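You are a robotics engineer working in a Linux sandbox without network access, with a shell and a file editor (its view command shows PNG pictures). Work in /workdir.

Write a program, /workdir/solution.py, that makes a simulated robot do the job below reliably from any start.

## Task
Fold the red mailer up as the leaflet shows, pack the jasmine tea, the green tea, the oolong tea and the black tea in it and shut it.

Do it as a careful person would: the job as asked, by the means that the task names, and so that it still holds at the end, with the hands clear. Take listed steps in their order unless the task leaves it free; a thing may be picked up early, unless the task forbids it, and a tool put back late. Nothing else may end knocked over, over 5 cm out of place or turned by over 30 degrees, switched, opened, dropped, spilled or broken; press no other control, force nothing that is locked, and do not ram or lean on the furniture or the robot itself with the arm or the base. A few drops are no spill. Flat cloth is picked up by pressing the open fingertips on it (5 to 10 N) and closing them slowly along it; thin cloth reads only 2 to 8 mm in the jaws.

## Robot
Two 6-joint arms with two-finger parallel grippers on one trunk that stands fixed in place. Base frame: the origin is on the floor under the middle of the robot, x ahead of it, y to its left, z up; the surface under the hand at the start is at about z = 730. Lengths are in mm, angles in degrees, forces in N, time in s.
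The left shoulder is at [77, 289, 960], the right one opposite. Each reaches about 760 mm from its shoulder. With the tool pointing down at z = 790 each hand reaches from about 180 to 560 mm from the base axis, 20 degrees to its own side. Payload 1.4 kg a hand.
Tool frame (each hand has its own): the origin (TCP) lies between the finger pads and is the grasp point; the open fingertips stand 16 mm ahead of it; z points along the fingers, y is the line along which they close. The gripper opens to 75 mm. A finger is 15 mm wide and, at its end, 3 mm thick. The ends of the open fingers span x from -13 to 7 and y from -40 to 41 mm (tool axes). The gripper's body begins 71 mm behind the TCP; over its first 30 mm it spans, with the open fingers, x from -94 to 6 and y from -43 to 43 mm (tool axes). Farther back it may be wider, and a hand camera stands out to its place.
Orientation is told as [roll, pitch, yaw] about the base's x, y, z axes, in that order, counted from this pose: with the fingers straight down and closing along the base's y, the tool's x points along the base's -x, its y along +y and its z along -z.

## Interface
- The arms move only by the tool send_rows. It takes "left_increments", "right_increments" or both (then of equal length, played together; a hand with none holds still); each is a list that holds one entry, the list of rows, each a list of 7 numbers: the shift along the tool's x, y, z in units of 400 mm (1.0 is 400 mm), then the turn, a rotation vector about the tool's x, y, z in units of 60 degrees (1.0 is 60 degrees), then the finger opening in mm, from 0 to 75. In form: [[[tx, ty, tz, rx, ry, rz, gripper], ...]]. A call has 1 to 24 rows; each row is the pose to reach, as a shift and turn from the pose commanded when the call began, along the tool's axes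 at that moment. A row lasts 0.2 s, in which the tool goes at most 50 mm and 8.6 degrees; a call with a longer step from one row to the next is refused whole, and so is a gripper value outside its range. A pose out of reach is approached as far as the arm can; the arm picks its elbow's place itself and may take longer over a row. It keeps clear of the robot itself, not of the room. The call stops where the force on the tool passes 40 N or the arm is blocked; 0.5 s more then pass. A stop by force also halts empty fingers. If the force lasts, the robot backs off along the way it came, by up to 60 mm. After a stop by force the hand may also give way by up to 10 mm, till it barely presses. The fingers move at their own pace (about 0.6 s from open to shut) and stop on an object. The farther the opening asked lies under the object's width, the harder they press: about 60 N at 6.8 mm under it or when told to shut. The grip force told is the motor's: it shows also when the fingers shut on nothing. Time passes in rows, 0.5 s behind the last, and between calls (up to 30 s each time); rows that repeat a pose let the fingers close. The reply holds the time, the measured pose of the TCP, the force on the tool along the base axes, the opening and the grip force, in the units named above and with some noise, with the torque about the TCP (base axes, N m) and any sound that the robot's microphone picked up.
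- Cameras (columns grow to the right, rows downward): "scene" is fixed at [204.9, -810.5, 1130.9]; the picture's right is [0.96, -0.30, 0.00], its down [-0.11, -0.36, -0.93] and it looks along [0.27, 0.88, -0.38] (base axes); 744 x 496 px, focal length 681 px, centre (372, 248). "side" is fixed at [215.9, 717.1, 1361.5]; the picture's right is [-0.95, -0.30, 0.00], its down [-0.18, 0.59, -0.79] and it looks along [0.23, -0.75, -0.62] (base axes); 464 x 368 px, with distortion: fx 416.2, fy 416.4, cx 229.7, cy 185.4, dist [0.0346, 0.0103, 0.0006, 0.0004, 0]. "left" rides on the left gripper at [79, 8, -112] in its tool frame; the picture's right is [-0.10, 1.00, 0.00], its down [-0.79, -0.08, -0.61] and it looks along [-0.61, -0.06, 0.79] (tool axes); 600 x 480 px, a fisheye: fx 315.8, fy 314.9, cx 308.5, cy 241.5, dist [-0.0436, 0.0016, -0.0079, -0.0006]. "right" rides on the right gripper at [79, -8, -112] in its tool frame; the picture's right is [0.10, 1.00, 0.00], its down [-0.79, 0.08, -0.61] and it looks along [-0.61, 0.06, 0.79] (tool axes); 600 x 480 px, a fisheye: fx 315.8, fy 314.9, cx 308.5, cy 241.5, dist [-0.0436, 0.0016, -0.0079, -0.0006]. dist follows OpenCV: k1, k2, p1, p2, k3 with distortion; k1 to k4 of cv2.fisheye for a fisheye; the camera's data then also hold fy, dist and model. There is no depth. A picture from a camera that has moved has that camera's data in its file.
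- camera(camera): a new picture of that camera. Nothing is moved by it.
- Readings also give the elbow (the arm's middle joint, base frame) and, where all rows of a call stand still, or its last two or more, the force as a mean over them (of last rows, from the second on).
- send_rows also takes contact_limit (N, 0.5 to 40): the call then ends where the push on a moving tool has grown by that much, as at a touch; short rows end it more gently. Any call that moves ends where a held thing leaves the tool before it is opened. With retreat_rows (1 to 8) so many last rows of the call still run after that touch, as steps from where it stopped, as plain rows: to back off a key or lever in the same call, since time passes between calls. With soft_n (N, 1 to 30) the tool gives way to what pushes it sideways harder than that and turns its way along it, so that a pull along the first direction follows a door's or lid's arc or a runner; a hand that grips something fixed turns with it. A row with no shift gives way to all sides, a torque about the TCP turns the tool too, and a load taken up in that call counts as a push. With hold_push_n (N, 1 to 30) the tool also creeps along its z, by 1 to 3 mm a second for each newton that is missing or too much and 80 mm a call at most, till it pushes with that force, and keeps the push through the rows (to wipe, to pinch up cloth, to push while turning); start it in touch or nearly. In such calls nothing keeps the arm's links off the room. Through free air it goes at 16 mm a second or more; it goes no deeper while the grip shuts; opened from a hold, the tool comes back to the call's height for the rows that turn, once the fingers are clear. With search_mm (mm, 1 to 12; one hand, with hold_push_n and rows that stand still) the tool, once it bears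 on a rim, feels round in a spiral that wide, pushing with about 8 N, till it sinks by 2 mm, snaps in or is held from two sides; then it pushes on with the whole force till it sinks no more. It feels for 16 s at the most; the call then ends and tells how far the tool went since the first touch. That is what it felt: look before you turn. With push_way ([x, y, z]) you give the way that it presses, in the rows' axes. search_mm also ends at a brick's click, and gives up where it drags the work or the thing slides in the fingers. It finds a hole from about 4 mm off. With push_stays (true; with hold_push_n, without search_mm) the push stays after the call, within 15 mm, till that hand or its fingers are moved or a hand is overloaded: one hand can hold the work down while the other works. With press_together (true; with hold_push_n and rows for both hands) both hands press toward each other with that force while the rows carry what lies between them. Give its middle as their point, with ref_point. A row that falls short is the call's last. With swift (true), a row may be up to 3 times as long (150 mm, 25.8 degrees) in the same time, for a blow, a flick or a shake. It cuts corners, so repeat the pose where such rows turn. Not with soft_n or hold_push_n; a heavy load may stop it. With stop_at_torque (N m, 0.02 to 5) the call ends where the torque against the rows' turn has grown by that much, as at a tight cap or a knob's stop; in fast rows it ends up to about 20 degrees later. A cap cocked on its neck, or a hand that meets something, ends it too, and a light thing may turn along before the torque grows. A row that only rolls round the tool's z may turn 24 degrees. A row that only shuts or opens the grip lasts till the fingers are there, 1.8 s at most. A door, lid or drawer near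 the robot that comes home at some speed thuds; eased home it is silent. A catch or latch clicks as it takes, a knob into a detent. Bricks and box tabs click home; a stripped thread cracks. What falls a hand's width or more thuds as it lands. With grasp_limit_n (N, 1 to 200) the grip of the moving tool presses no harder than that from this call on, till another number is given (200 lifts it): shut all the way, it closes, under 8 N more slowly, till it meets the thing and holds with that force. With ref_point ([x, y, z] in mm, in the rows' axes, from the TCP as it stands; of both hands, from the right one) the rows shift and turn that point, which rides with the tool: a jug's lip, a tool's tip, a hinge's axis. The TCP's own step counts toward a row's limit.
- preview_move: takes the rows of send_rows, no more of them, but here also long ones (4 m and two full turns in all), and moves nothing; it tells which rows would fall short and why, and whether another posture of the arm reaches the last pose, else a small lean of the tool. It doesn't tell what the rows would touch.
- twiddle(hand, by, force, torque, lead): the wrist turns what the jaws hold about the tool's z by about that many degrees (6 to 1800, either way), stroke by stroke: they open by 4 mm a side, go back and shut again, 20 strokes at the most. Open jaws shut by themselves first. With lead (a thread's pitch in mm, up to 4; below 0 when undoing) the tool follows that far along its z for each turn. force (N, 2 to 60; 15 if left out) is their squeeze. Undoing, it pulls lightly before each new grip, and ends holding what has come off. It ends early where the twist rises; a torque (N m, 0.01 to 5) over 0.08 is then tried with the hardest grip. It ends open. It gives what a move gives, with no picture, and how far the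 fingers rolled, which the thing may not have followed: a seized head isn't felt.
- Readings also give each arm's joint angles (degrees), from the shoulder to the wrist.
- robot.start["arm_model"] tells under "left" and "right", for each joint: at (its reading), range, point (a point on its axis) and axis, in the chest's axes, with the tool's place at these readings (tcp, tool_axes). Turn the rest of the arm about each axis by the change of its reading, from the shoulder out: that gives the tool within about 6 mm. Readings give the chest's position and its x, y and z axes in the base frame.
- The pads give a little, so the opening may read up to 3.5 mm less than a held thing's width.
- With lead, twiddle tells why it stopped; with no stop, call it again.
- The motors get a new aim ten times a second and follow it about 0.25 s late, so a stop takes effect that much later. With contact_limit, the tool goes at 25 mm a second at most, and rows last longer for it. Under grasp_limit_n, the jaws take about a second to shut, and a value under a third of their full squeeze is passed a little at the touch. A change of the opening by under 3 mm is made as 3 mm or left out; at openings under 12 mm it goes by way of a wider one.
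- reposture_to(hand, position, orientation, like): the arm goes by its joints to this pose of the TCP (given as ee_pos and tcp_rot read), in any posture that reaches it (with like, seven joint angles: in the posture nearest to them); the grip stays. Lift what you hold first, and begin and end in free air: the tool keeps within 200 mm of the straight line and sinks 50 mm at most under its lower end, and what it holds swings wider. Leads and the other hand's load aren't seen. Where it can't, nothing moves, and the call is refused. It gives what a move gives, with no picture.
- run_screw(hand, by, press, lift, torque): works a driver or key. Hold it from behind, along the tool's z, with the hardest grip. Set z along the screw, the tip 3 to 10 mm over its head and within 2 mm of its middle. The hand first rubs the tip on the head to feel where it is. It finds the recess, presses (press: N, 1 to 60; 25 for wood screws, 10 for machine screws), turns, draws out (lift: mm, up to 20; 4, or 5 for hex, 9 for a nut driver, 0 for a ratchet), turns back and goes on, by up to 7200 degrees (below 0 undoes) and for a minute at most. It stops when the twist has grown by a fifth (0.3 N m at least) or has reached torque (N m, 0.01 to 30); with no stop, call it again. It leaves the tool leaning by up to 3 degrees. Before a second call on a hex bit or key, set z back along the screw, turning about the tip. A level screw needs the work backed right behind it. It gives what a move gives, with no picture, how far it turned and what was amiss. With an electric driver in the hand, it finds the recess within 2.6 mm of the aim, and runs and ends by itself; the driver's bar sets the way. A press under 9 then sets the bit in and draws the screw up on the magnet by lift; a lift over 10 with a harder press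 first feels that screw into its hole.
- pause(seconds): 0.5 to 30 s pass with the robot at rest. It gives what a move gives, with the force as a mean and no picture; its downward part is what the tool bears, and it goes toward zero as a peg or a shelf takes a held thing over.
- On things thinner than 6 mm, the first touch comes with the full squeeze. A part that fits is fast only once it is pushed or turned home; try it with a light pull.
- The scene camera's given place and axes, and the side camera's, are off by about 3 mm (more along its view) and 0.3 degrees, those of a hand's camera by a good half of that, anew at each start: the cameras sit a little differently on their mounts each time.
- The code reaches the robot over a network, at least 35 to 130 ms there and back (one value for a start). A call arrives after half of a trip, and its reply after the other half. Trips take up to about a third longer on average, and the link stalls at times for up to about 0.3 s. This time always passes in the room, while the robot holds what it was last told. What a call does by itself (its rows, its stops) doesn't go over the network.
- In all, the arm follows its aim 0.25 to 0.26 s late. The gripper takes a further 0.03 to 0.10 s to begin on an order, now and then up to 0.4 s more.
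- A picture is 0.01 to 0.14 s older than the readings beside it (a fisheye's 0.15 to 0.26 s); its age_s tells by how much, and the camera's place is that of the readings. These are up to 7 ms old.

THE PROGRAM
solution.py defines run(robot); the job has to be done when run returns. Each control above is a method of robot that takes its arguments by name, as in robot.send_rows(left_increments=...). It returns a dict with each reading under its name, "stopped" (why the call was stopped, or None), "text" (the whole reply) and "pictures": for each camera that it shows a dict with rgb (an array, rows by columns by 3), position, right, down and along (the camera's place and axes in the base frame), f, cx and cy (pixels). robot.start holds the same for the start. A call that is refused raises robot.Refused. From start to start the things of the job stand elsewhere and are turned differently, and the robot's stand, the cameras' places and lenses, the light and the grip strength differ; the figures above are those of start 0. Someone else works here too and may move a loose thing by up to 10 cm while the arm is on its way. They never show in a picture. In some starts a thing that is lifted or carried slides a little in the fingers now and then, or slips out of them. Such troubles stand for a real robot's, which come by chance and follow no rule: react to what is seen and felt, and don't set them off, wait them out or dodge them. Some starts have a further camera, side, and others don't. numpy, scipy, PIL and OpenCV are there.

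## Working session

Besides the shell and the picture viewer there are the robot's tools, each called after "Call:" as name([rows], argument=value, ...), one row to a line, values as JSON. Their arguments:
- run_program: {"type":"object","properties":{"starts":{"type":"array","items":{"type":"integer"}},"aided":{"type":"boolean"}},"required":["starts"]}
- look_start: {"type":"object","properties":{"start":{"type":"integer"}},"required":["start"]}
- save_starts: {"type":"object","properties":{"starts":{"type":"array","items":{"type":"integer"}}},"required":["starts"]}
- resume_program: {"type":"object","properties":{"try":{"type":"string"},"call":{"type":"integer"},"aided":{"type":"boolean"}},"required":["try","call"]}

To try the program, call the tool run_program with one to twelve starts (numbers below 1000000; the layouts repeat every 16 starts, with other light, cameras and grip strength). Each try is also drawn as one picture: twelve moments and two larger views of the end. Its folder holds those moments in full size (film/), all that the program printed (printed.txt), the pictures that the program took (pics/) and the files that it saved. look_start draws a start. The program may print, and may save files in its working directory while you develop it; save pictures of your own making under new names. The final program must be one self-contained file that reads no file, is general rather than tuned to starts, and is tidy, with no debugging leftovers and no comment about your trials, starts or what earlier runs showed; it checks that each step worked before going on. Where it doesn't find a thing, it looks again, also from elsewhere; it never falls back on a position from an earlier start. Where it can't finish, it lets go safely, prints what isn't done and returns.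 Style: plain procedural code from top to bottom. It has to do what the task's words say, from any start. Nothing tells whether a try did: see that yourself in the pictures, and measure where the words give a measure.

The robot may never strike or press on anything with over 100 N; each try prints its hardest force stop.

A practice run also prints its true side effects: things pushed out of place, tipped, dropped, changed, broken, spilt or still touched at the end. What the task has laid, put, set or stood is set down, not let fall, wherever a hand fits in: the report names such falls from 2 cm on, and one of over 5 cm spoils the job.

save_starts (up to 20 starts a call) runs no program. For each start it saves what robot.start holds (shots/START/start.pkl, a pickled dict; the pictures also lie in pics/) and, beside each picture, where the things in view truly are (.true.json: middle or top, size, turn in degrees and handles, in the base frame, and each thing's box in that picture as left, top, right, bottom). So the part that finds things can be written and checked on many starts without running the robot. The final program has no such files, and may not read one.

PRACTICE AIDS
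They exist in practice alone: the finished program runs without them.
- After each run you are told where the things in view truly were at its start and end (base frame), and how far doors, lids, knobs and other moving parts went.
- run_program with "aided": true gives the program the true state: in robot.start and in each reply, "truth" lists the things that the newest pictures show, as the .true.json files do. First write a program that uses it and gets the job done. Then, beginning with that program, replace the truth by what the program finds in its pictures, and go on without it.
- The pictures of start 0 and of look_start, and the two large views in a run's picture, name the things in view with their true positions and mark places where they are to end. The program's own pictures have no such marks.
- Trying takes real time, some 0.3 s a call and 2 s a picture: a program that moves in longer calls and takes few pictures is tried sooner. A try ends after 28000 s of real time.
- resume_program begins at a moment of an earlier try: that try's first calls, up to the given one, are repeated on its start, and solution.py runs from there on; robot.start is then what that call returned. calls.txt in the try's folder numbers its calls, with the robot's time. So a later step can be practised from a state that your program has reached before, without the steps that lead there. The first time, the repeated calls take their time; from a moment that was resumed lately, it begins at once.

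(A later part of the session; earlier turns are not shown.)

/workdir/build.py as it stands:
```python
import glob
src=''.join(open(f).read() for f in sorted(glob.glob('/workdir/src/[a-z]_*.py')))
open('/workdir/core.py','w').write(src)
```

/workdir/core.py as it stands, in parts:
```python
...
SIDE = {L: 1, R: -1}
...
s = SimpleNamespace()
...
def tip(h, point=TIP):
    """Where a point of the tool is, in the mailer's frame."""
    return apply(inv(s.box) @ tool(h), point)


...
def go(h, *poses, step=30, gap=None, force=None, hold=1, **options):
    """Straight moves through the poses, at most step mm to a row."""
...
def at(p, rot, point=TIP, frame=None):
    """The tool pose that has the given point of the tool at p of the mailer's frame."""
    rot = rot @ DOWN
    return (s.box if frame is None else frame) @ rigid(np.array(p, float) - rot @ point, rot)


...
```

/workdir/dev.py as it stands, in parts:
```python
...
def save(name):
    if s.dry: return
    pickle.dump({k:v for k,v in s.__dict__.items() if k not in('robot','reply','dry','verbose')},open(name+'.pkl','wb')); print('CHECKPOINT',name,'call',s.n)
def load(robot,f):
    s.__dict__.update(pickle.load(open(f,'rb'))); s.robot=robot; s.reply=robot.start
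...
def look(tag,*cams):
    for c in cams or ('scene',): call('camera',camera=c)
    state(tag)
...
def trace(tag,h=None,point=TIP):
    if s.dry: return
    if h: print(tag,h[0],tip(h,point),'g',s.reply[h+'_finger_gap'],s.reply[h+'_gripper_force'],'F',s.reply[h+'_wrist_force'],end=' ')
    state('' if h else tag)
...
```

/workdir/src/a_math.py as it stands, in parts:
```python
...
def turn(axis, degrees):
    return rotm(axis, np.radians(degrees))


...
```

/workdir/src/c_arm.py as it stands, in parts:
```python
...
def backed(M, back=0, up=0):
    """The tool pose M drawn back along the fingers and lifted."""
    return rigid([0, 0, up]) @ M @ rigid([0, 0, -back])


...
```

```bash
cd /workdir && cat src/d_see.py src/e_job.py
```

```text
# ---------------------------------------------------------------- seeing

def lens(picture, slope):
    """Distance from the picture's centre, in focal lengths, of a ray at this angle from the axis."""
    k = picture.get('dist')
    if picture.get('model') == 'fisheye':
        t = slope ** 2
        return slope * (1 + t * (k[0] + t * (k[1] + t * (k[2] + t * k[3]))))
    r = np.tan(np.minimum(slope, 1.2))
    return r if k is None else r * (1 + r ** 2 * (k[0] + r ** 2 * (k[1] + r ** 2 * k[4])))


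def project(picture, camera, points):
    q = (points - camera[:3, 3]) @ camera[:3, :3]
    r = np.hypot(q[..., 0], q[..., 1]) + 1e-9
    scale = lens(picture, np.minimum(np.arctan2(r, q[..., 2]), 1.5)) / r
    return q[..., :2] * scale[..., None] * [picture['f'], picture.get('fy', picture['f'])] + [picture['cx'], picture['cy']]


def sample(image, pixels, outside=0):
    pixels = np.clip(pixels, -50, 2000).astype(np.float32)
    return cv2.remap(image, pixels[..., 0], pixels[..., 1], cv2.INTER_LINEAR, borderValue=outside)


def in_view(picture, pixels):
    height, width = picture['rgb'].shape[:2]
    inside = (pixels > 6).all(-1) & (pixels < [width - 7, height - 7]).all(-1)
    return inside & ((norm(pixels - [picture['cx'], picture['cy']], axis=-1) < 290) | (picture.get('model') != 'fisheye'))


def hidden(eye, points, balls, margin):
    """Which of the points the balls hide from the eye."""
    ray = points - eye
    length = norm(ray, axis=1)[:, None]
    centre = balls[:, :3] - eye
    along = ray / length @ centre.T
    near = norm(centre, axis=1)
    size = balls[:, 3] * 1.3 + margin + near * .02
    return ((near > size + 25) & (along > 0) & (along < length + balls[:, 3]) & (near ** 2 - along ** 2 < size ** 2)).any(1)


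def snap(name, picture=None):
    """A picture with its camera's true pose, its redness, and the balls of the arms that may hide things."""
    picture = picture or call('camera', camera=name)['pictures'][name]
    rgb = picture['rgb'].astype(np.float32)
    red, green = rgb[..., 0], rgb[..., 1]
    camera = tool(name) @ s.arm[name].mount if name in HANDS else s.fixed[name]
    return SimpleNamespace(name=name, picture=picture, camera=camera, rgb=rgb, strength=red - 1.2 * green,
                           red=np.clip(((red - green) / (red + green + 8) - .2) / .22, 0, 1),
                           balls=np.vstack([balls_now(h) for h in HANDS]))


def cast(eye, rays, folds):
    """How far each ray runs (in lengths of itself) till it meets card; all in the mailer's frame."""
    origin = ((eye - folds[:, :3, 3])[:, None] @ folds[:, :3, :3])
    way = rays[None] @ folds[:, :3, :3]
    run = (1 - origin[..., 2]) / np.where(np.abs(way[..., 2]) < 1e-9, 1e-9, way[..., 2])
    i = np.clip(origin[..., :2] + way[..., :2] * run[..., None] + 450.5, 0, 899).astype(int)
    met = (LABEL[i[..., 0], i[..., 1]] == np.arange(len(folds))[:, None]) & (run > 0)
    return np.where(met, run, np.inf).min(0)


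def rim_in(folds, panel, points):
    return np.einsum('nij,nj->ni', folds[panel, :3, :3], points) + folds[panel, :3, 3]


def visible_rims(view, camera, box, folds):
    """The rim points that this view should show, as outlines against the background or as cut edges before other card."""
    local = inv(box) @ camera
    eye, axes = local[:3, 3], folds[RIM_PANEL, :3, :3]
    place = rim_in(folds, RIM_PANEL, RIM_POINT)
    ray = place - eye
    depth = norm(ray, axis=1)[:, None]
    outward = np.einsum('nij,nj->ni', axes, RIM_NORMAL)
    across = np.cross(ray, np.cross(outward, axes[:, :, 2]))
    across /= norm(across, axis=1)[:, None] + 1e-9
    across *= np.where((across * outward).sum(1) < 0, -1, 1)[:, None] * depth / view.picture['f']
    facing = -(ray * axes[:, :, 2]).sum(1) / depth[:, 0]
    behind = np.minimum(cast(eye, ray + 4 * across, folds), cast(eye, ray + 8 * across, folds))
    seen = (cast(eye, ray, folds) > 1 - 3 / depth[:, 0]) & in_view(view.picture, project(view.picture, local, place))
    seen &= ~hidden(camera[:3, 3], apply(box, place), view.balls, 2)
    outline = seen & np.isinf(behind) & np.isfinite(cast(eye, ray - 4 * across, folds))
    ridge = seen & ~outline & RIM_CUT & (behind > 1 + 8 / depth[:, 0]) & (-(ray * outward).sum(1) > .4 * depth[:, 0])
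    ridge &= depth[:, 0] < 1.1 * view.picture['f']
    k = np.flatnonzero(outline | ridge)
    points = RIM_POINT[k] + (np.sign(facing[k]) * outline[k])[:, None] * Z
    pixels = project(view.picture, local, rim_in(folds, RIM_PANEL[k], points))
    along = project(view.picture, local, place[k] + np.cross(outward, axes[:, :, 2])[k]) - project(view.picture, local, place[k])
    normal = along[:, ::-1] * [1, -1] / (norm(along, axis=1)[:, None] + 1e-9)
    normal *= np.sign(((project(view.picture, local, place[k] + across[k]) - project(view.picture, local, place[k])) * normal).sum(1))[:, None]
    return SimpleNamespace(panel=RIM_PANEL[k], points=points, pixels=pixels, normal=normal, ridge=ridge[k],
                           spacing=np.minimum(1, norm(along, axis=1)))


def match_rims(view, rims, reach):
    """Search up to reach pixels across each rim for where it really is."""
    steps = np.arange(-reach - 3, reach + 3.1, .5)
    across = rims.pixels[:, None] + rims.normal[:, None] * steps[None, :, None]
    red, strength = sample(view.red, across), sample(view.strength, across)
    inside, outside = strength[:, :-12], strength[:, 12:]
    drop = (strength[:, 4:-8] - strength[:, 8:-4]) / (np.abs(inside) + 10) * red[:, :-12] * (1 - np.minimum(red[:, 10:-2], red[:, 12:]))
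    dip = (np.minimum(inside, outside) - strength[:, 6:-6]) / (np.abs(inside + outside) / 2 + 10) * red[:, :-12] * red[:, 12:]
    score = np.where(rims.ridge[:, None], dip, drop)
    best = (score * np.exp(-.5 * (steps[6:-6] / reach) ** 2)).argmax(1)
    rows = np.arange(len(best))
    near = np.clip(best[:, None] + np.arange(-2, 3), 0, score.shape[1] - 1)
    weight = np.maximum(score[rows[:, None], near], 0) ** 2 + 1e-9
    rims.found = score[rows, best] > .14
    rims.target = rims.pixels + rims.normal * ((steps[6:-6][near] * weight).sum(1) / weight.sum(1))[:, None]


def fit_mailer(views, box, angles, place_sd, angle_sd, camera_sd, reaches):
    """Fit the mailer's place, the named crease angles and a small error of each camera to the rims in the pictures."""
    names = list(angle_sd)
    sd = np.r_[place_sd, [angle_sd[n] for n in names], np.tile(np.repeat(camera_sd, 3) * np.repeat([1, np.pi / 180], 3), len(views))]
    shared = 3 + len(names)

    def state(x):
        x = x * sd
        return (rigid([x[0], x[1], 0]) @ box @ rigid([0, 0, 0], turn(Z, x[2])),
                {**angles, **{n: angles.get(n, 0) + d for n, d in zip(names, x[3:])}},
                [v.camera @ twist(x[shared + 6 * i:shared + 6 * i + 6]) for i, v in enumerate(views)])

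    def misses(x):
        place, bent, cameras = state(x)
        folds = folded(bent)
        return np.concatenate([((project(v.picture, inv(place) @ c, rim_in(folds, r.panel, r.points)) - r.target) * r.normal).sum(1)
                               for v, c, r in zip(views, cameras, rims)])

    x = np.zeros(len(sd))
    for reach in reaches:
        place, bent, cameras = state(x)
        rims = [visible_rims(v, c, place, folded(bent)) for v, c in zip(views, cameras)]
        scale = np.concatenate([np.full(len(r.panel), reach if v.name in HANDS else max(3, reach / 2)) for v, r in zip(views, rims)])
        if len(scale) < 10:
            return SimpleNamespace(box=box, angles=angles, cameras=cameras, quality=0, count=0, cov=np.diag(sd ** 2), sd=angle_sd, agree={})
        for v, r in zip(views, rims):
            r.found, r.target = np.zeros(0, bool), np.zeros((0, 2))
            if len(r.panel):
                match_rims(v, r, reach if v.name in HANDS else max(3, reach // 2))
        found, spacing, panel = (np.concatenate([getattr(r, key) for r in rims]) for key in ('found', 'spacing', 'panel'))
        e = misses(x)
        J = np.stack([(misses(x + d) - e) / 1e-3 for d in np.eye(len(x)) * 1e-3], 1)
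        change = np.zeros(len(x))
        for _ in range(6):
            left = e + J @ change
            weight = found * spacing / ((scale / 3) ** 2 + left ** 2) / 2
            H = J.T @ (J * weight[:, None]) + np.eye(len(x))
            change = -np.linalg.solve(H, J.T @ (weight * e) + x)
        x = x + change
    place, bent, cameras = state(x)
    good = found & (np.abs(misses(x)) < 2)
    cov = inv(H) * np.outer(sd, sd)
    return SimpleNamespace(box=place, angles=bent, cameras=cameras, quality=good.mean(), count=good.sum(), cov=cov,
                           sd={n: cov[3 + i, 3 + i] ** .5 for i, n in enumerate(names)},
                           agree={n: (good[panel == k].sum(), (panel == k).sum()) for k, n in enumerate(NAMES)})


def top_view(view, image, height, step=4):
    """An image of a view laid out on a level plane ahead of the robot; NaN where the view does not show it."""
    grid = np.stack(np.meshgrid(np.arange(0, 960., step), np.arange(-720, 720., step), [height], indexing='ij'), -1)[:, :, 0]
    pixels = project(view.picture, view.camera, grid)
    out = sample(image, pixels)
    out[~in_view(view.picture, pixels) | hidden(view.camera[:3, 3], grid.reshape(-1, 3), view.balls, 8).reshape(grid.shape[:2])] = np.nan
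    return out


def find_blank(views):
    """The place of the flat blank that explains most of the red in the views, and the share of it that is seen."""
    votes = np.array([top_view(v, v.red * 2 - 1, s.table) for v in views])
    votes = (np.nansum(votes, 0) / np.maximum(1, np.isfinite(votes).sum(0))).astype(np.float32)
    shape = (LABEL < 255) - .7 * ((LABEL == 255) & (FAR.min(0) < 24))
    best = (-1, None)
    for angle in range(0, 360, 4):
        offsets = np.stack(np.meshgrid(*[np.arange(-80, 81.) * 4] * 2, indexing='ij'), -1) @ turn(Z, angle)[:2, :2]
        i = np.clip(offsets + 450.5, 0, 899).astype(int)
        score = cv2.filter2D(votes, -1, shape[i[..., 0], i[..., 1]].astype(np.float32), borderType=cv2.BORDER_CONSTANT)[45:165]
        row, column = np.unravel_index(score.argmax(), score.shape)
        if score.max() > best[0]:
            best = (score.max(), on_table((row + 45) * 4, column * 4 - 720, angle))
    return best[1], best[0] * 16 / np.abs(shape).sum()


def sight(name):
    """Measure where a camera is over the flat blank, for the calibration."""
    view = snap(name)
    known = sum(seen[0] == name for seen in s.sightings) > 1 or name not in HANDS
    fit = fit_mailer([view], s.box, {}, (.01, .01, .01), {}, (10, 4), (16, 10, 6, 4, 3) if known else (44, 36, 28, 20, 14, 10, 6, 4, 3))
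    if fit.quality < .7 or fit.count < 70:
        return False
    noise = np.diag(np.repeat([.6, .003], 3) ** 2) + fit.cov[3:, 3:]
    s.sightings.append((name, s.arm[name].q if name in HANDS else camera_pose(view.picture), inv(s.box) @ fit.cameras[0],
                        inv(np.linalg.cholesky(noise))))
    return True


def calibrate():
    """Joint offsets, base and camera mount of each arm, the fixed cameras and the blank's place, from all sightings."""
    sd = np.r_[[.035] * 6, [2] * 3, [.007] * 3, [1.5] * 3, [.003] * 3]

    def model(h, x):
        a, x = s.arm[h], x * sd
        foot = rigid(a.read.points[0])
        return corrected(a.read, x[:6], foot @ twist(x[6:12]) @ inv(foot)), a.told_mount @ twist(x[12:])

    def place(x):
        return rigid(x[36:39]) @ s.box @ rigid([0, 0, 0], turn(Z, x[39]))

    def errors(x):
        models = {L: model(L, x[:18]), R: model(R, x[18:36])}
        out = [x[:36], x[36:] / 20]
        for name, where, seen, whiten in s.sightings:
            told = forward(models[name][0], where)[0] @ models[name][1] if name in HANDS else where
            D = inv(place(x) @ seen) @ told
            e = np.r_[D[:3, 3], rotvec(D)]
            out.append(whiten @ e if name in HANDS else e / [4, 4, 8, .007, .007, .007])
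        return np.concatenate(out)

    x = least_squares(errors, np.zeros(40), loss='soft_l1', f_scale=2, ftol=1e-4).x
    s.box = place(x)
    s.table = s.box[2, 3]
    for h, part in zip(HANDS, (x[:18], x[18:36])):
        a = s.arm[h]
        a.true, a.mount = model(h, part)
        a.aim = forward(a.true, a.aim_q)[0]
    for name, _, seen, _ in s.sightings:
        if name not in HANDS:
            s.fixed[name] = s.box @ seen
    return np.abs(errors(x)[40:]).max()


# ---------------------------------------------------------------- basic moves

def park(h):
    travel(h, rigid([340, SIDE[h] * 390, 930], turn(Y, -20) @ turn(X, -SIDE[h] * 20) @ DOWN))


def press(h, p, rot, gap=70, force=20):
    """Hold the card down with both fingertips."""
    travel(h, at([*p, 25], rot), gap)
    go(h, at([*p, 3], rot), step=8)
    go(h, s.arm[h].aim, force=-Z * force, hold=2)


def unpress(h):
    go(h, backed(s.arm[h].aim, up=8), force=np.zeros(3), hold=0)
    go(h, backed(s.arm[h].aim, up=22), hold=0)


def grip(h, force):
    go(h, s.arm[h].aim, gap=[0], hold=3, grasp_limit_n=force)
    return s.reply[h + '_finger_gap']


def survey(cameras, place=(4, 4, 2), bent=None, reaches=(12, 8, 6, 4, 3)):
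    """Look, and bring the mailer's place and the named creases (name: how unsure) up to date."""
    fit = fit_mailer([snap(c) for c in cameras], s.box, s.angles, place, bent or {}, (1, .3), reaches)
    s.box, s.angles = fit.box, fit.angles
    return fit


def curl(side, degrees):
    return {side + ' top': degrees / 2, side + ' inner': degrees / 2}


def wrench(h, foot, inward, width, rot, rolls, push=20, squeeze=8):
    """Crease a flat flap with one hand: a fingertip pins the card at foot and the other finger lifts the flap's edge."""
    axis, side = np.cross(Z, inward), np.sign((rot @ DOWN)[:, 1] @ inward)
    foot, shift = np.array([*foot, 2.]), np.zeros(3)

    def pose(roll, gap, up=0):
        return at(foot + shift + Z * up, turn(axis, roll) @ rot, (5, side * gap / 2, 16))

    travel(h, pose(0, 72, 25), 72)
    for top in rolls:
        for _ in range(3):
            go(h, pose(-1.6, 72, -1), step=8, gap=[72])
            go(h, pose(-1.6, 72), force=-push * Z, lever=(2, side * 28, 16), hold=2)
            miss = (tip(h, (5, side * 36, 16)) - foot) * [1, 1, 0]
            shift -= miss * .8
            trace('open', h, (5, side * 36, 16))
            if abs(miss @ inward) < 3 and norm(miss) < 9:
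                break
            go(h, pose(0, 72, 6), force=[np.zeros(3)])
        shift += miss * .8
        go(h, pose(-1.6, width), gap=[0], lever=(2, side * 28, 16), hold=5, grasp_limit_n=squeeze)
        for roll in (top / 2, top):
            gap = s.reply[h + '_finger_gap']
            if gap < .55 * width:
                break
            go(h, pose(roll, gap), lever=(5, side * gap / 2, 16), hold=0)
        trace('top', h, (5, side * (s.reply[h + '_finger_gap'] / 2 + 1), 16))
        go(h, pose(roll, 72, 3), gap=[72], force=np.zeros(3), hold=2)
        shift -= miss * .8
        go(h, pose(0, 72, 6), hold=0)


def sprung(most):
    """Where a crease comes to rest after it has been bent that far."""
    return max(0, .58 * (most - 15))


def arc(name, along, radius, keys, point=TIP):
    """Tool poses that lead a point of the tool along a panel's outer face as it turns; keys are (angle, attitude)."""
    _, p, d, _ = PANELS[name]
    spot = np.array([*p, -1.]) + np.array([*d, 0]) * radius + np.abs([d[1], d[0], 0]) * along
    poses, forces = [], []
    for (a, A), (b, B) in zip(keys, keys[1:]):
        count = int(max(abs(b - a) / 11, np.degrees(norm(rotvec(A.T @ B))) / 6)) + 1
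        for t in np.arange(len(poses) > 0, count + 1) / count:
            angle = a + (b - a) * t
            C = carried(name, {**s.angles, name: angle})
            spring = max(0, angle - max(s.angles.get(name, 0), sprung(max(k for k, _ in keys) if b < a else angle)))
            poses.append(at(apply(C, spot), A @ unrotvec(rotvec(A.T @ B) * t), point))
            forces.append(s.box[:3, :3] @ C[:3, 2] * CREASE[name.split()[-1]] * spring / radius)
    return poses, forces


def overfold(h, name, along, radius, keys, point=TIP):
    """Push a panel over with a fingertip, far enough for its crease to stay upright, and let it come back."""
    poses, forces = arc(name, along, radius, keys, point)
    top = int(np.argmax(norm(forces, axis=1))) + 1
    follow(h, poses[:top], forces=forces[:top], lever=point, hold=1)
    trace('over', h, point)
    follow(h, poses[top:], forces=forces[top:], lever=point, hold=0)
    s.angles[name] = sprung(max(k for k, _ in keys))


def mixed(first, last, t):
    return {n: first.get(n, 0) * (1 - t) + last.get(n, first.get(n, 0)) * t for n in {**first, **last}}


def clear_of_table(M, gap, height=8):
    """The tool pose M, lifted so far that the open hand keeps that height above the table."""
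    balls = hand_balls(gap)
    return backed(M, up=max(0, s.table + height - (apply(M, balls[:, :3])[:, 2] - balls[:, 3]).min()))


def take(h, name, G, angles, way, gap=36, force=40):
    """Bring the open jaws round a panel from the given way (mailer frame) and grip it; the creases then stand at angles."""
    M = s.box @ carried(name, {**s.angles, **angles}) @ G
    inside = clear_of_table(M, gap)
    outside = rigid(s.box[:3, :3] @ way) @ inside
    travel(h, backed(outside, up=15), gap)
    go(h, backed(outside, up=3), inside, step=10, hold=2)
    trace('take', h)
    go(h, inside, gap=[0], hold=1, grasp_limit_n=force)
    go(h, M, hold=1)
    s.angles.update(angles)
    s.arm[h].holds = name, G
    trace('took', h)


def swing(hands, angles, box=None, hold=1, down=0):
    """Bend creases to these angles, and slide the mailer to box, by the panels that the hands hold."""
    box = s.box if box is None else box
    bend = sum(abs(v - s.angles.get(n, 0)) for n, v in angles.items())
    count = int(max(bend / 7, *np.divide(apart(s.box, box), (20, 4)))) + 1
    plans = {}
    for h in hands:
        name, G = s.arm[h].holds
        path = [between(s.box, box, t) @ carried(name, mixed(s.angles, angles, t)) @ G for t in np.arange(1, count + 1) / count]
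        plans[h] = plan(h, path, forces=[-Z * down], hold=hold)
    play(plans)
    s.box = box
    s.angles.update(angles)
    trace('swung', h)


def anchor(h, force=9):
    """Press the side that the hand holds down on the table."""
    go(h, s.arm[h].aim, force=-Z * force, lever=(2, 0, 42), hold=2)


def regrip(h, G, force):
    """Loosen the jaws, turn them on the panel to the grasp G and grip again."""
    name = s.arm[h].holds[0]
    go(h, s.arm[h].aim, gap=[12], hold=0)
    B = s.box @ carried(name, s.angles) @ G
    shift = rigid(TIP)
    follow(h, [between(s.arm[h].aim @ shift, B @ shift, t) @ inv(shift) for t in np.arange(1, 9) / 8])
    grip(h, force)
    s.arm[h].holds = name, G


def let_go(h, way, gap=40):
    """Open the jaws and draw them away (mailer frame)."""
    s.arm[h].holds = None
    go(h, s.arm[h].aim, gap=[gap], force=np.zeros(3), hold=1)
    go(h, rigid(s.box[:3, :3] @ way) @ s.arm[h].aim, step=15, hold=0)


def trace(*what):
    pass


# ---------------------------------------------------------------- the steps

def find_and_calibrate():
    s.box, _ = find_blank([snap(c, s.robot.start['pictures'][c]) for c in s.fixed])
    for h in HANDS:
        park(h)
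    views = [snap(c) for c in s.fixed]
    s.box = fit_mailer(views, find_blank(views)[0], {}, (10, 10, 4), {}, (3, .3), (12, 8, 6, 6)).box
    for c in s.fixed:
        sight(c)
    for h in HANDS:
        for x, y, z, yaw, pitch, lean in ((430, 150, 860, -10, 15, 40), (440, 60, 830, 10, 20, 0), (400, -20, 820, 45, 40, 5),
                                          (330, 60, 830, 95, 5, 0), (430, 70, 810, 90, 42, -5), (450, 140, 810, 30, 0, 25)):
            travel(h, at([x, SIDE[h] * y, z], attitude(h, yaw, pitch, lean), frame=np.eye(4)), 60, hold=3)
            if sight(h) and len(s.sightings) % 2 == 0:
                calibrate()
        park(h)
    return calibrate()
```

View /workdir/start0/pics/000_scene.png

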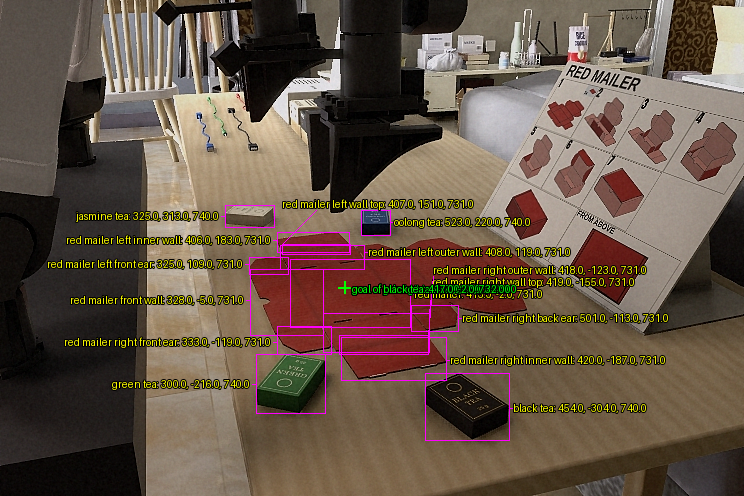

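```bash
cd /workdir && ls; ls tmp | head -100; cat runs/073_start6/printed.txt; cat runs/072_start6/printed.txt; cat runs/070_start6/printed.txt; cat shots/6/pics/*scene*.true.json | head -c 5000
```

```text
__pycache__
build.py
core.py
dev.py
dry.py
geo.py
kin0.py
lib0.py
lib1.py
old
pics
runs
shots
solution.py
src
start0
steps.py
tmp
vis0.py
a.py
all0.png
all1.png
avg.png
b.py
c.py
cal.py
calfit0.pkl
calfit6.pkl
crank.py
d.py
dryc.py
e.py
f1.py
f2.py
f3.py
f4.py
f5.py
f6.py
f7.py
f8.py
feas.py
fing.py
fr.py
g1.py
g2.py
g3.py
g4.py
h1.py
leaf.png
m.png
m2.png
mont.py
o0.txt
o1.py
o1.txt
o2.py
opt.py
ov.py
reg.py
rows.npy
sc.sh
t1.py
t2.py
top.py
top2.py
top3.py
tune.py
  ! 267 stopped in row 1 (right hand): the held thing left the tool; the commanded pose is now the measured one
(21, 0) r [ 37.8 -85.2  25.1] g 15.4 0.3 F [-1.1, 0.2, 3.7]  T 412 -42 11  ro=90 rt=43 rfe=90 ri=126 lfe=79 rbe~80 front~90 back~78 rw=4 li=49 lbe=53
(19, 8) r [ 35.3 -85.6  21. ] g 15.4 0.1 F [-0.3, -0.9, 11.2]  T 412 -42 11  ro=90 rt=43 rfe=90 ri=128 lfe=79 rbe~80 front~90 back~78 rw=4 li=49 lbe=53
(19, 13) r [ 34.6 -85.9  20.2] g 15.4 0.7 F [0.0, 0.0, 14.0]  T 411 -42 11  ro=90 rt=45 rfe=90 ri=125 lfe=79 rbe~80 front~90 back~78 rw=4 li=49 lbe=53
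shut r [ 35.6 -87.3  21. ] g 7.0 18.5 F [0.0, 0.0, 3.7]  T 411 -42 11  ro=90 rt=55 rfe=90 ri=124 lfe=79 rbe~80 front~90 back~78 rw=5 li=49 lbe=53
CHECKPOINT c14 call 272
12 r [ 34.8 -87.7  19.5] g 7.0 19.6 F [-4.7, -1.1, 19.3]  T 411 -42 11  ro=90 rt=57 rfe=90 ri=123 lfe=79 rbe~80 front~90 back~78 rw=5 li=49 lbe=53
18 r [ 33.4 -88.2  18.2] g 7.3 18.9 F [-1.3, -0.6, 19.9]  T 411 -42 11  ro=90 rt=57 rfe=90 ri=122 lfe=79 rbe~80 front~90 back~78 rw=5 li=49 lbe=53
23 r [ 31.  -89.1  16. ] g 7.3 19.3 F [-2.2, -0.7, 24.9]  T 411 -42 11  ro=90 rt=58 rfe=90 ri=122 lfe=79 rbe~80 front~90 back~78 rw=5 li=49 lbe=53
27 r [ 27.9 -89.9  11.7] g 7.3 19.2 F [-2.1, -1.3, 25.1]  T 411 -42 11  ro=90 rt=58 rfe=90 ri=122 lfe=79 rbe~80 front~90 back~78 rw=5 li=49 lbe=53
ease r [ 35.6 -87.5  21.4] g 7.3 19.2 F [0.6, 0.2, -3.3]  T 411 -42 11  ro=90 rt=58 rfe=90 ri=121 lfe=79 rbe~80 front~90 back~78 rw=6 li=49 lbe=53
open r [ 35.6 -87.5  21.9] g 22.4 0.3 F [1.7, 0.9, -0.4]  T 411 -42 11  ro=90 rt=53 rfe=90 ri=115 lfe=79 rbe~80 front~90 back~78 rw=5 li=49 lbe=53
up r [ 33.6 -87.9  34.1] g 22.1 0.3 F [2.4, 2.2, -4.7]  T 410 -44 11  ro=89 rt=47 rfe=90 ri=116 lfe=79 rbe~80 front~90 back~78 rw=8 li=49 lbe=53
end T 410 -44 11  ro=89 rt=47 rfe=90 ri=116 lfe=79 rbe~80 front~90 back~78 rw=8 li=49 lbe=53
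CHECKPOINT c15 call 281
swung l [ 38.8 107.7  42.2] g 1.7 35.3 F [-1.0, -0.8, 1.4]  T 409 -44 10  ro=38 rfe=89 ri=52 lfe=79 rbe~80 front~90 back=78 rw~15 li=49 lbe=54
(34, 50, 50, 46) r [  39.7 -122.4   51.8] g 46.5 0.2 F [1.3, -2.2, 3.9]  T 410 -45 11  ro=78 rt=2 rfe=89 ri=65 lfe=79 rbe~80 front~90 back~78 rw=15 li=49 lbe=53
(55, 45, 48, 48) r [  38.  -102.5   58.5] g 46.5 0.2 F [1.6, -0.3, -4.5]  T 410 -45 11  ro=81 rt=3 rfe=89 ri=78 lfe=79 rbe~80 front~90 back~78 rw=15 li=49 lbe=53
(75, 44, 46, 50) r [ 35.6 -87.6  60.9] g 49.6 0.2 F [3.6, -1.1, -5.4]  T 410 -45 11  ro=79 rt=4 rfe=89 ri=83 lfe=79 rbe~80 front~90 back~78 rw=15 li=49 lbe=53
(91, 42, 45, 52) r [ 36.3 -78.3  60.3] g 52.6 0.2 F [1.6, -1.8, -5.9]  T 410 -45 11  ro=88 rt=3 rfe=89 ri=76 lfe=79 rbe~80 front~90 back~78 rw=15 li=49 lbe=53
swung l [ 29.5 108.3  37.3] g 1.7 34.3 F [0.4, 0.7, 7.6]  T 410 -44 11  ro=88 rt=3 rfe=89 ri=76 lfe=79 rbe~80 front~90 back~78 rw=5 li=49 lbe=53
(91, 37, 31, 46) r [ 38.1 -75.5  53.2] g 45.6 0.4 F [-1.3, -1.2, -3.2]  T 410 -44 11  ro=90 rt=4 rfe=90 ri=95 lfe=79 rbe~80 front~90 back~78 rw=5 li=49 lbe=52
(91, 35, 17, 39) r [ 38.3 -76.1  46.5] g 37.5 0.2 F [-0.6, -1.9, -2.8]  T 410 -44 11  ro=90 rt=6 rfe=90 ri=112 lfe=79 rbe~80 front~90 back~78 rw=4 li=49 lbe=53
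(91, 33, 6, 32) r [ 38.6 -77.6  41. ] g 31.1 0.6 F [-2.9, -3.5, 4.2]  T 410 -44 11  ro=90 rt=8 rfe=90 ri=126 lfe=79 rbe~80 front~90 back~78 rw=4 li=49 lbe=53
(91, 30, 0, 16) r [ 39.3 -84.   38.8] g 16.8 9.2 F [-5.4, -4.1, 5.9]  T 411 -43 11  ro=90 rt=16 rfe=90 ri=140 lfe=79 rbe~80 front~90 back~78 rw=4 li=49 lbe=53
shut r [ 40.1 -85.2  38.3] g 14.0 15.7 F [-2.3, 0.3, 6.7]  T 411 -43 11  ro=90 rt=25 rfe=90 ri=136 lfe=79 rbe~80 front~90 back~78 rw=4 li=49 lbe=52
loose r [ 38.7 -84.9  35.7] g 15.4 6.0 F [0.9, -1.7, 4.6]  T 411 -43 11  ro=90 rt=27 rfe=90 ri=135 lfe=79 rbe~80 front~90 back~78 rw=4 li=49 lbe=52
 T 411 -43 11  ro=90 rt=27 rfe=90 ri=135 lfe=79 rbe~80 front~90 back~78 rw=4 li=49 lbe=52
CHECKPOINT c13 call 266
  ! 267 stopped in row 1 (right hand): the held thing left the tool; the commanded pose is now the measured one
(19, 0) r [ 38.3 -85.2  24.3] g 14.0 4.9 F [-0.9, 0.0, 5.4]  T 412 -42 11  ro=90 rt=40 rfe=90 ri=130 lfe=79 rbe~80 front~90 back~78 rw=4 li=49 lbe=53
(17, 8) r [ 36.6 -85.9  21.7] g 13.4 2.2 F [-1.9, -1.6, 12.8]  T 412 -42 11  ro=90 rt=44 rfe=90 ri=127 lfe=79 rbe~80 front~90 back~78 rw=4 li=49 lbe=53
(16, 16) r [ 36.5 -87.5  19.4] g 13.2 0.2 F [-5.8, -1.8, 21.3]  T 412 -42 11  ro=90 rt=67 rfe=90 ri=106 lfe=79 rbe~80 front~90 back~78 rw=13 li=49 lbe=53
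  ! 271 stops so far: 1, the hardest at 40 N
  ! 271 stopped in row 3 (right hand): the force on the tool passed its limit at 40 N (the readings are from after the stop); the commanded pose is now the measured one
ERR the move ended early: stopped in row 3 (right hand): the force on the tool passed its limit at 40 N (the readings are from after the stop); the commanded pose is now the measured one [('run', 20), ('go', 451), ('follow', 441), ('play', 434), ('send', 390)]
end T 412 -43 12  ro=89 rt=74 rfe=90 ri=100 lfe=79 rbe~80 front~90 back~78 rw=13 li=49 lbe=52
loose r [ 15.  -91.8  17.2] g 10.9 0.5 F [0.1, 0.9, -4.5]  T 414 -45 13  ro=90 rt=63 rfe=90 ri=114 lfe=79 rbe~80 front=88 back~92 rw~-2 li=49 lbe=51
pitched r [ 18.3 -92.5  15.3] g 7.6 39.4 F [-5.7, -3.2, 11.9]  T 416 -44 14  ro=90 rt=63 rfe=90 ri=117 lfe=79 rbe~80 front=88 back~92 rw~-2 li=49 lbe=51
 T 416 -44 14  ro=90 rt=63 rfe=90 ri=117 lfe=79 rbe~80 front=88 back~92 rw~-2 li=49 lbe=51
(12, 0) r [ 19.8 -92.   15. ] g 7.6 39.7 F [-9.2, -7.3, 18.8]  T 417 -43 14  ro=90 rt=62 rfe=90 ri=118 lfe=79 rbe~80 front=88 back~92 rw~-2 li=49 lbe=51
(9, 8) r [ 19.1 -92.2  13.5] g 7.6 40.0 F [-14.4, -8.5, 33.8]  T 417 -43 14  ro=90 rt=62 rfe=90 ri=118 lfe=79 rbe~80 front=88 back~92 rw~-2 li=49 lbe=51
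  ! 295 stops so far: 1, the hardest at 42 N
  ! 295 stopped in row 3 (right hand): the force on the tool passed its limit at 42 N (the readings are from after the stop); the commanded pose is now the measured one
ERR the move ended early: stopped in row 3 (right hand): the force on the tool passed its limit at 42 N (the readings are from after the stop); the commanded pose is now the measured one [('run', 11), ('go', 451), ('follow', 441), ('play', 434), ('send', 390)]
end T 417 -43 14  ro=90 rt=62 rfe=90 ri=118 lfe=79 rbe~80 front=87 back~92 rw~-2 li=49 lbe=51
{"time_s": 0.0, "things": [{"name": "red mailer", "centre": [377.0, -31.0, 731.0], "size": [184.0, 112.0, 2.0], "yaw": -88.0, "tilt": 0, "foot_top_z": [730.0, 732.0], "box": [333, 290, 442, 358]}, {"name": "jasmine tea", "centre": [469.0, 258.0, 740.0], "size": [46.0, 70.0, 20.0], "yaw": -90.0, "tilt": 0, "foot_top_z": [730.0, 750.0], "box": [192, 384, 265, 433]}, {"name": "red mailer inside", "top": [381.0, -31.0, 732.0], "size": [142.0, 86.0], "yaw": -88.0}, {"name": "green tea", "centre": [577.0, -320.0, 740.0], "size": [46.0, 70.0, 20.0], "yaw": -141.0, "tilt": 0, "foot_top_z": [730.0, 750.0], "box": [335, 224, 366, 247]}, {"name": "oolong tea", "centre": [625.0, 261.0, 740.0], "size": [46.0, 70.0, 20.0], "yaw": 128.0, "tilt": 0, "foot_top_z": [730.0, 750.0], "box": [91, 361, 155, 401]}, {"name": "black tea", "centre": [279.0, -320.0, 740.0], "size": [46.0, 70.0, 20.0], "yaw": -158.0, "tilt": 0, "foot_top_z": [730.0, 750.0], "box": [482, 245, 514, 270]}, {"name": "red mailer right outer wall", "centre": [381.0, -153.0, 731.0], "moves": "turns", "axis": [-1.0, -0.03, 0.0], "pivot": [380.0, -123.0, 731.0], "now": -0.0, "shut_open": [90.0, 0.0], "box": [377, 276, 453, 301]}, {"name": "red mailer right wall top",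 "centre": [382.0, -185.0, 731.0], "moves": "turns", "axis": [-1.0, -0.03, 0.0], "pivot": [382.0, -182.0, 731.0], "now": 0.0, "shut_open": [90.0, 0.0], "box": [391, 275, 451, 286]}, {"name": "red mailer right front ear", "centre": [296.0, -148.0, 731.0], "handles": [[301.0, -167.0, 731.0]], "moves": "turns", "axis": [-1.0, -0.03, 0.0], "pivot": [293.0, -123.0, 731.0], "now": -0.0, "shut_open": [90.0, 0.0], "box": [444, 289, 480, 307]}, {"name": "red mailer right inner wall", "centre": [383.0, -216.0, 731.0], "handles": [[383.0, -237.0, 731.0]], "moves": "turns", "axis": [-1.0, -0.03, 0.0], "pivot": [382.0, -187.0, 731.0], "now": 0.0, "shut_open": [90.0, 0.0], "box": [392, 263, 458, 285]}, {"name": "red mailer left front ear", "centre": [289.0, 80.0, 731.0], "handles": [[292.0, 99.0, 731.0]], "moves": "turns", "axis": [1.0, 0.03, 0.0], "pivot": [288.0, 55.0, 731.0], "now": -0.0, "shut_open": [90.0, 0.0], "box": [399, 357, 449, 384]}, {"name": "red mailer right back ear", "centre": [464.0, -142.0, 731.0], "handles": [[461.0, -162.0, 731.0]], "moves": "turns", "axis": [-1.0, -0.03, 0.0], "pivot": [466.0, -117.0, 731.0], "now": 0.0, "shut_open": [90.0, 0.0], "box": [346, 275, 385, 290]}, {"name": "red mailer front wall", "centre": [291.0, -34.0, 731.0], "moves": "turns", "axis": [-0.03, 1.0, 0.0], "pivot": [320.0, -33.0, 731.0], "now": 0.0, "shut_open": [90.0, 0.0], "box": [408, 301, 479, 366]}, {"name": "red mailer left outer wall", "centre": [373.0, 90.0, 731.0], "moves": "turns", "axis": [1.0, 0.03, 0.0], "pivot": [374.0, 61.0, 731.0], "now": -0.0, "shut_open": [90.0, 0.0], "box": [313, 342, 408, 381]}, {"name": "red mailer left wall top", "centre": [371.0, 122.0, 731.0], "moves": "turns", "axis": [1.0, 0.03, 0.0], "pivot": [372.0, 119.0, 731.0], "now": 0.0, "shut_open":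 [90.0, 0.0], "box": [314, 364, 392, 383]}, {"name": "red mailer back wall", "centre": [462.0, -28.0, 731.0], "moves": "turns", "axis": [0.03, -1.0, 0.0], "pivot": [433.0, -29.0, 731.0], "now": -0.0, "shut_open": [90.0, 0.0], "box": [296, 285, 376, 342]}]}
```

```bash
cd /workdir && cat > solution.py <<'E'
import sys; sys.path.insert(0,'/workdir')
from dev import *
P=(13,0,-72)
def ridge(side,roll,v=86,z=62,u=-44,pitch=54):
    g=SIDE[side]
    return at([u,g*v,z],turn(X,g*roll)@turn(Y,-pitch),P)
@guarded
def run(robot):
    load(robot,'/workdir/runs/072_start6/c13.pkl')
    for roll,f in ((0,0),(4,6),(8,10),(10,14),(10,18),(10,22),(12,22),(12,26)):
        go(R,ridge(R,roll),step=4,force=-Z*f,lever=P,hold=2); trace(str((roll,f)),R)
        print(tip(R,P),s.heard)
    go(R,s.arm[R].aim,force=np.zeros(3),lever=P,hold=2); trace('ease',R)
    go(R,s.arm[R].aim,gap=[24],lever=P,hold=3); trace('open',R)
    go(R,backed(s.arm[R].aim,0,15),force=np.zeros(3),hold=3); trace('up',R)
    look('end',R,'scene')
    save('c15')
E
python build.py
```

```text
(no output)
```

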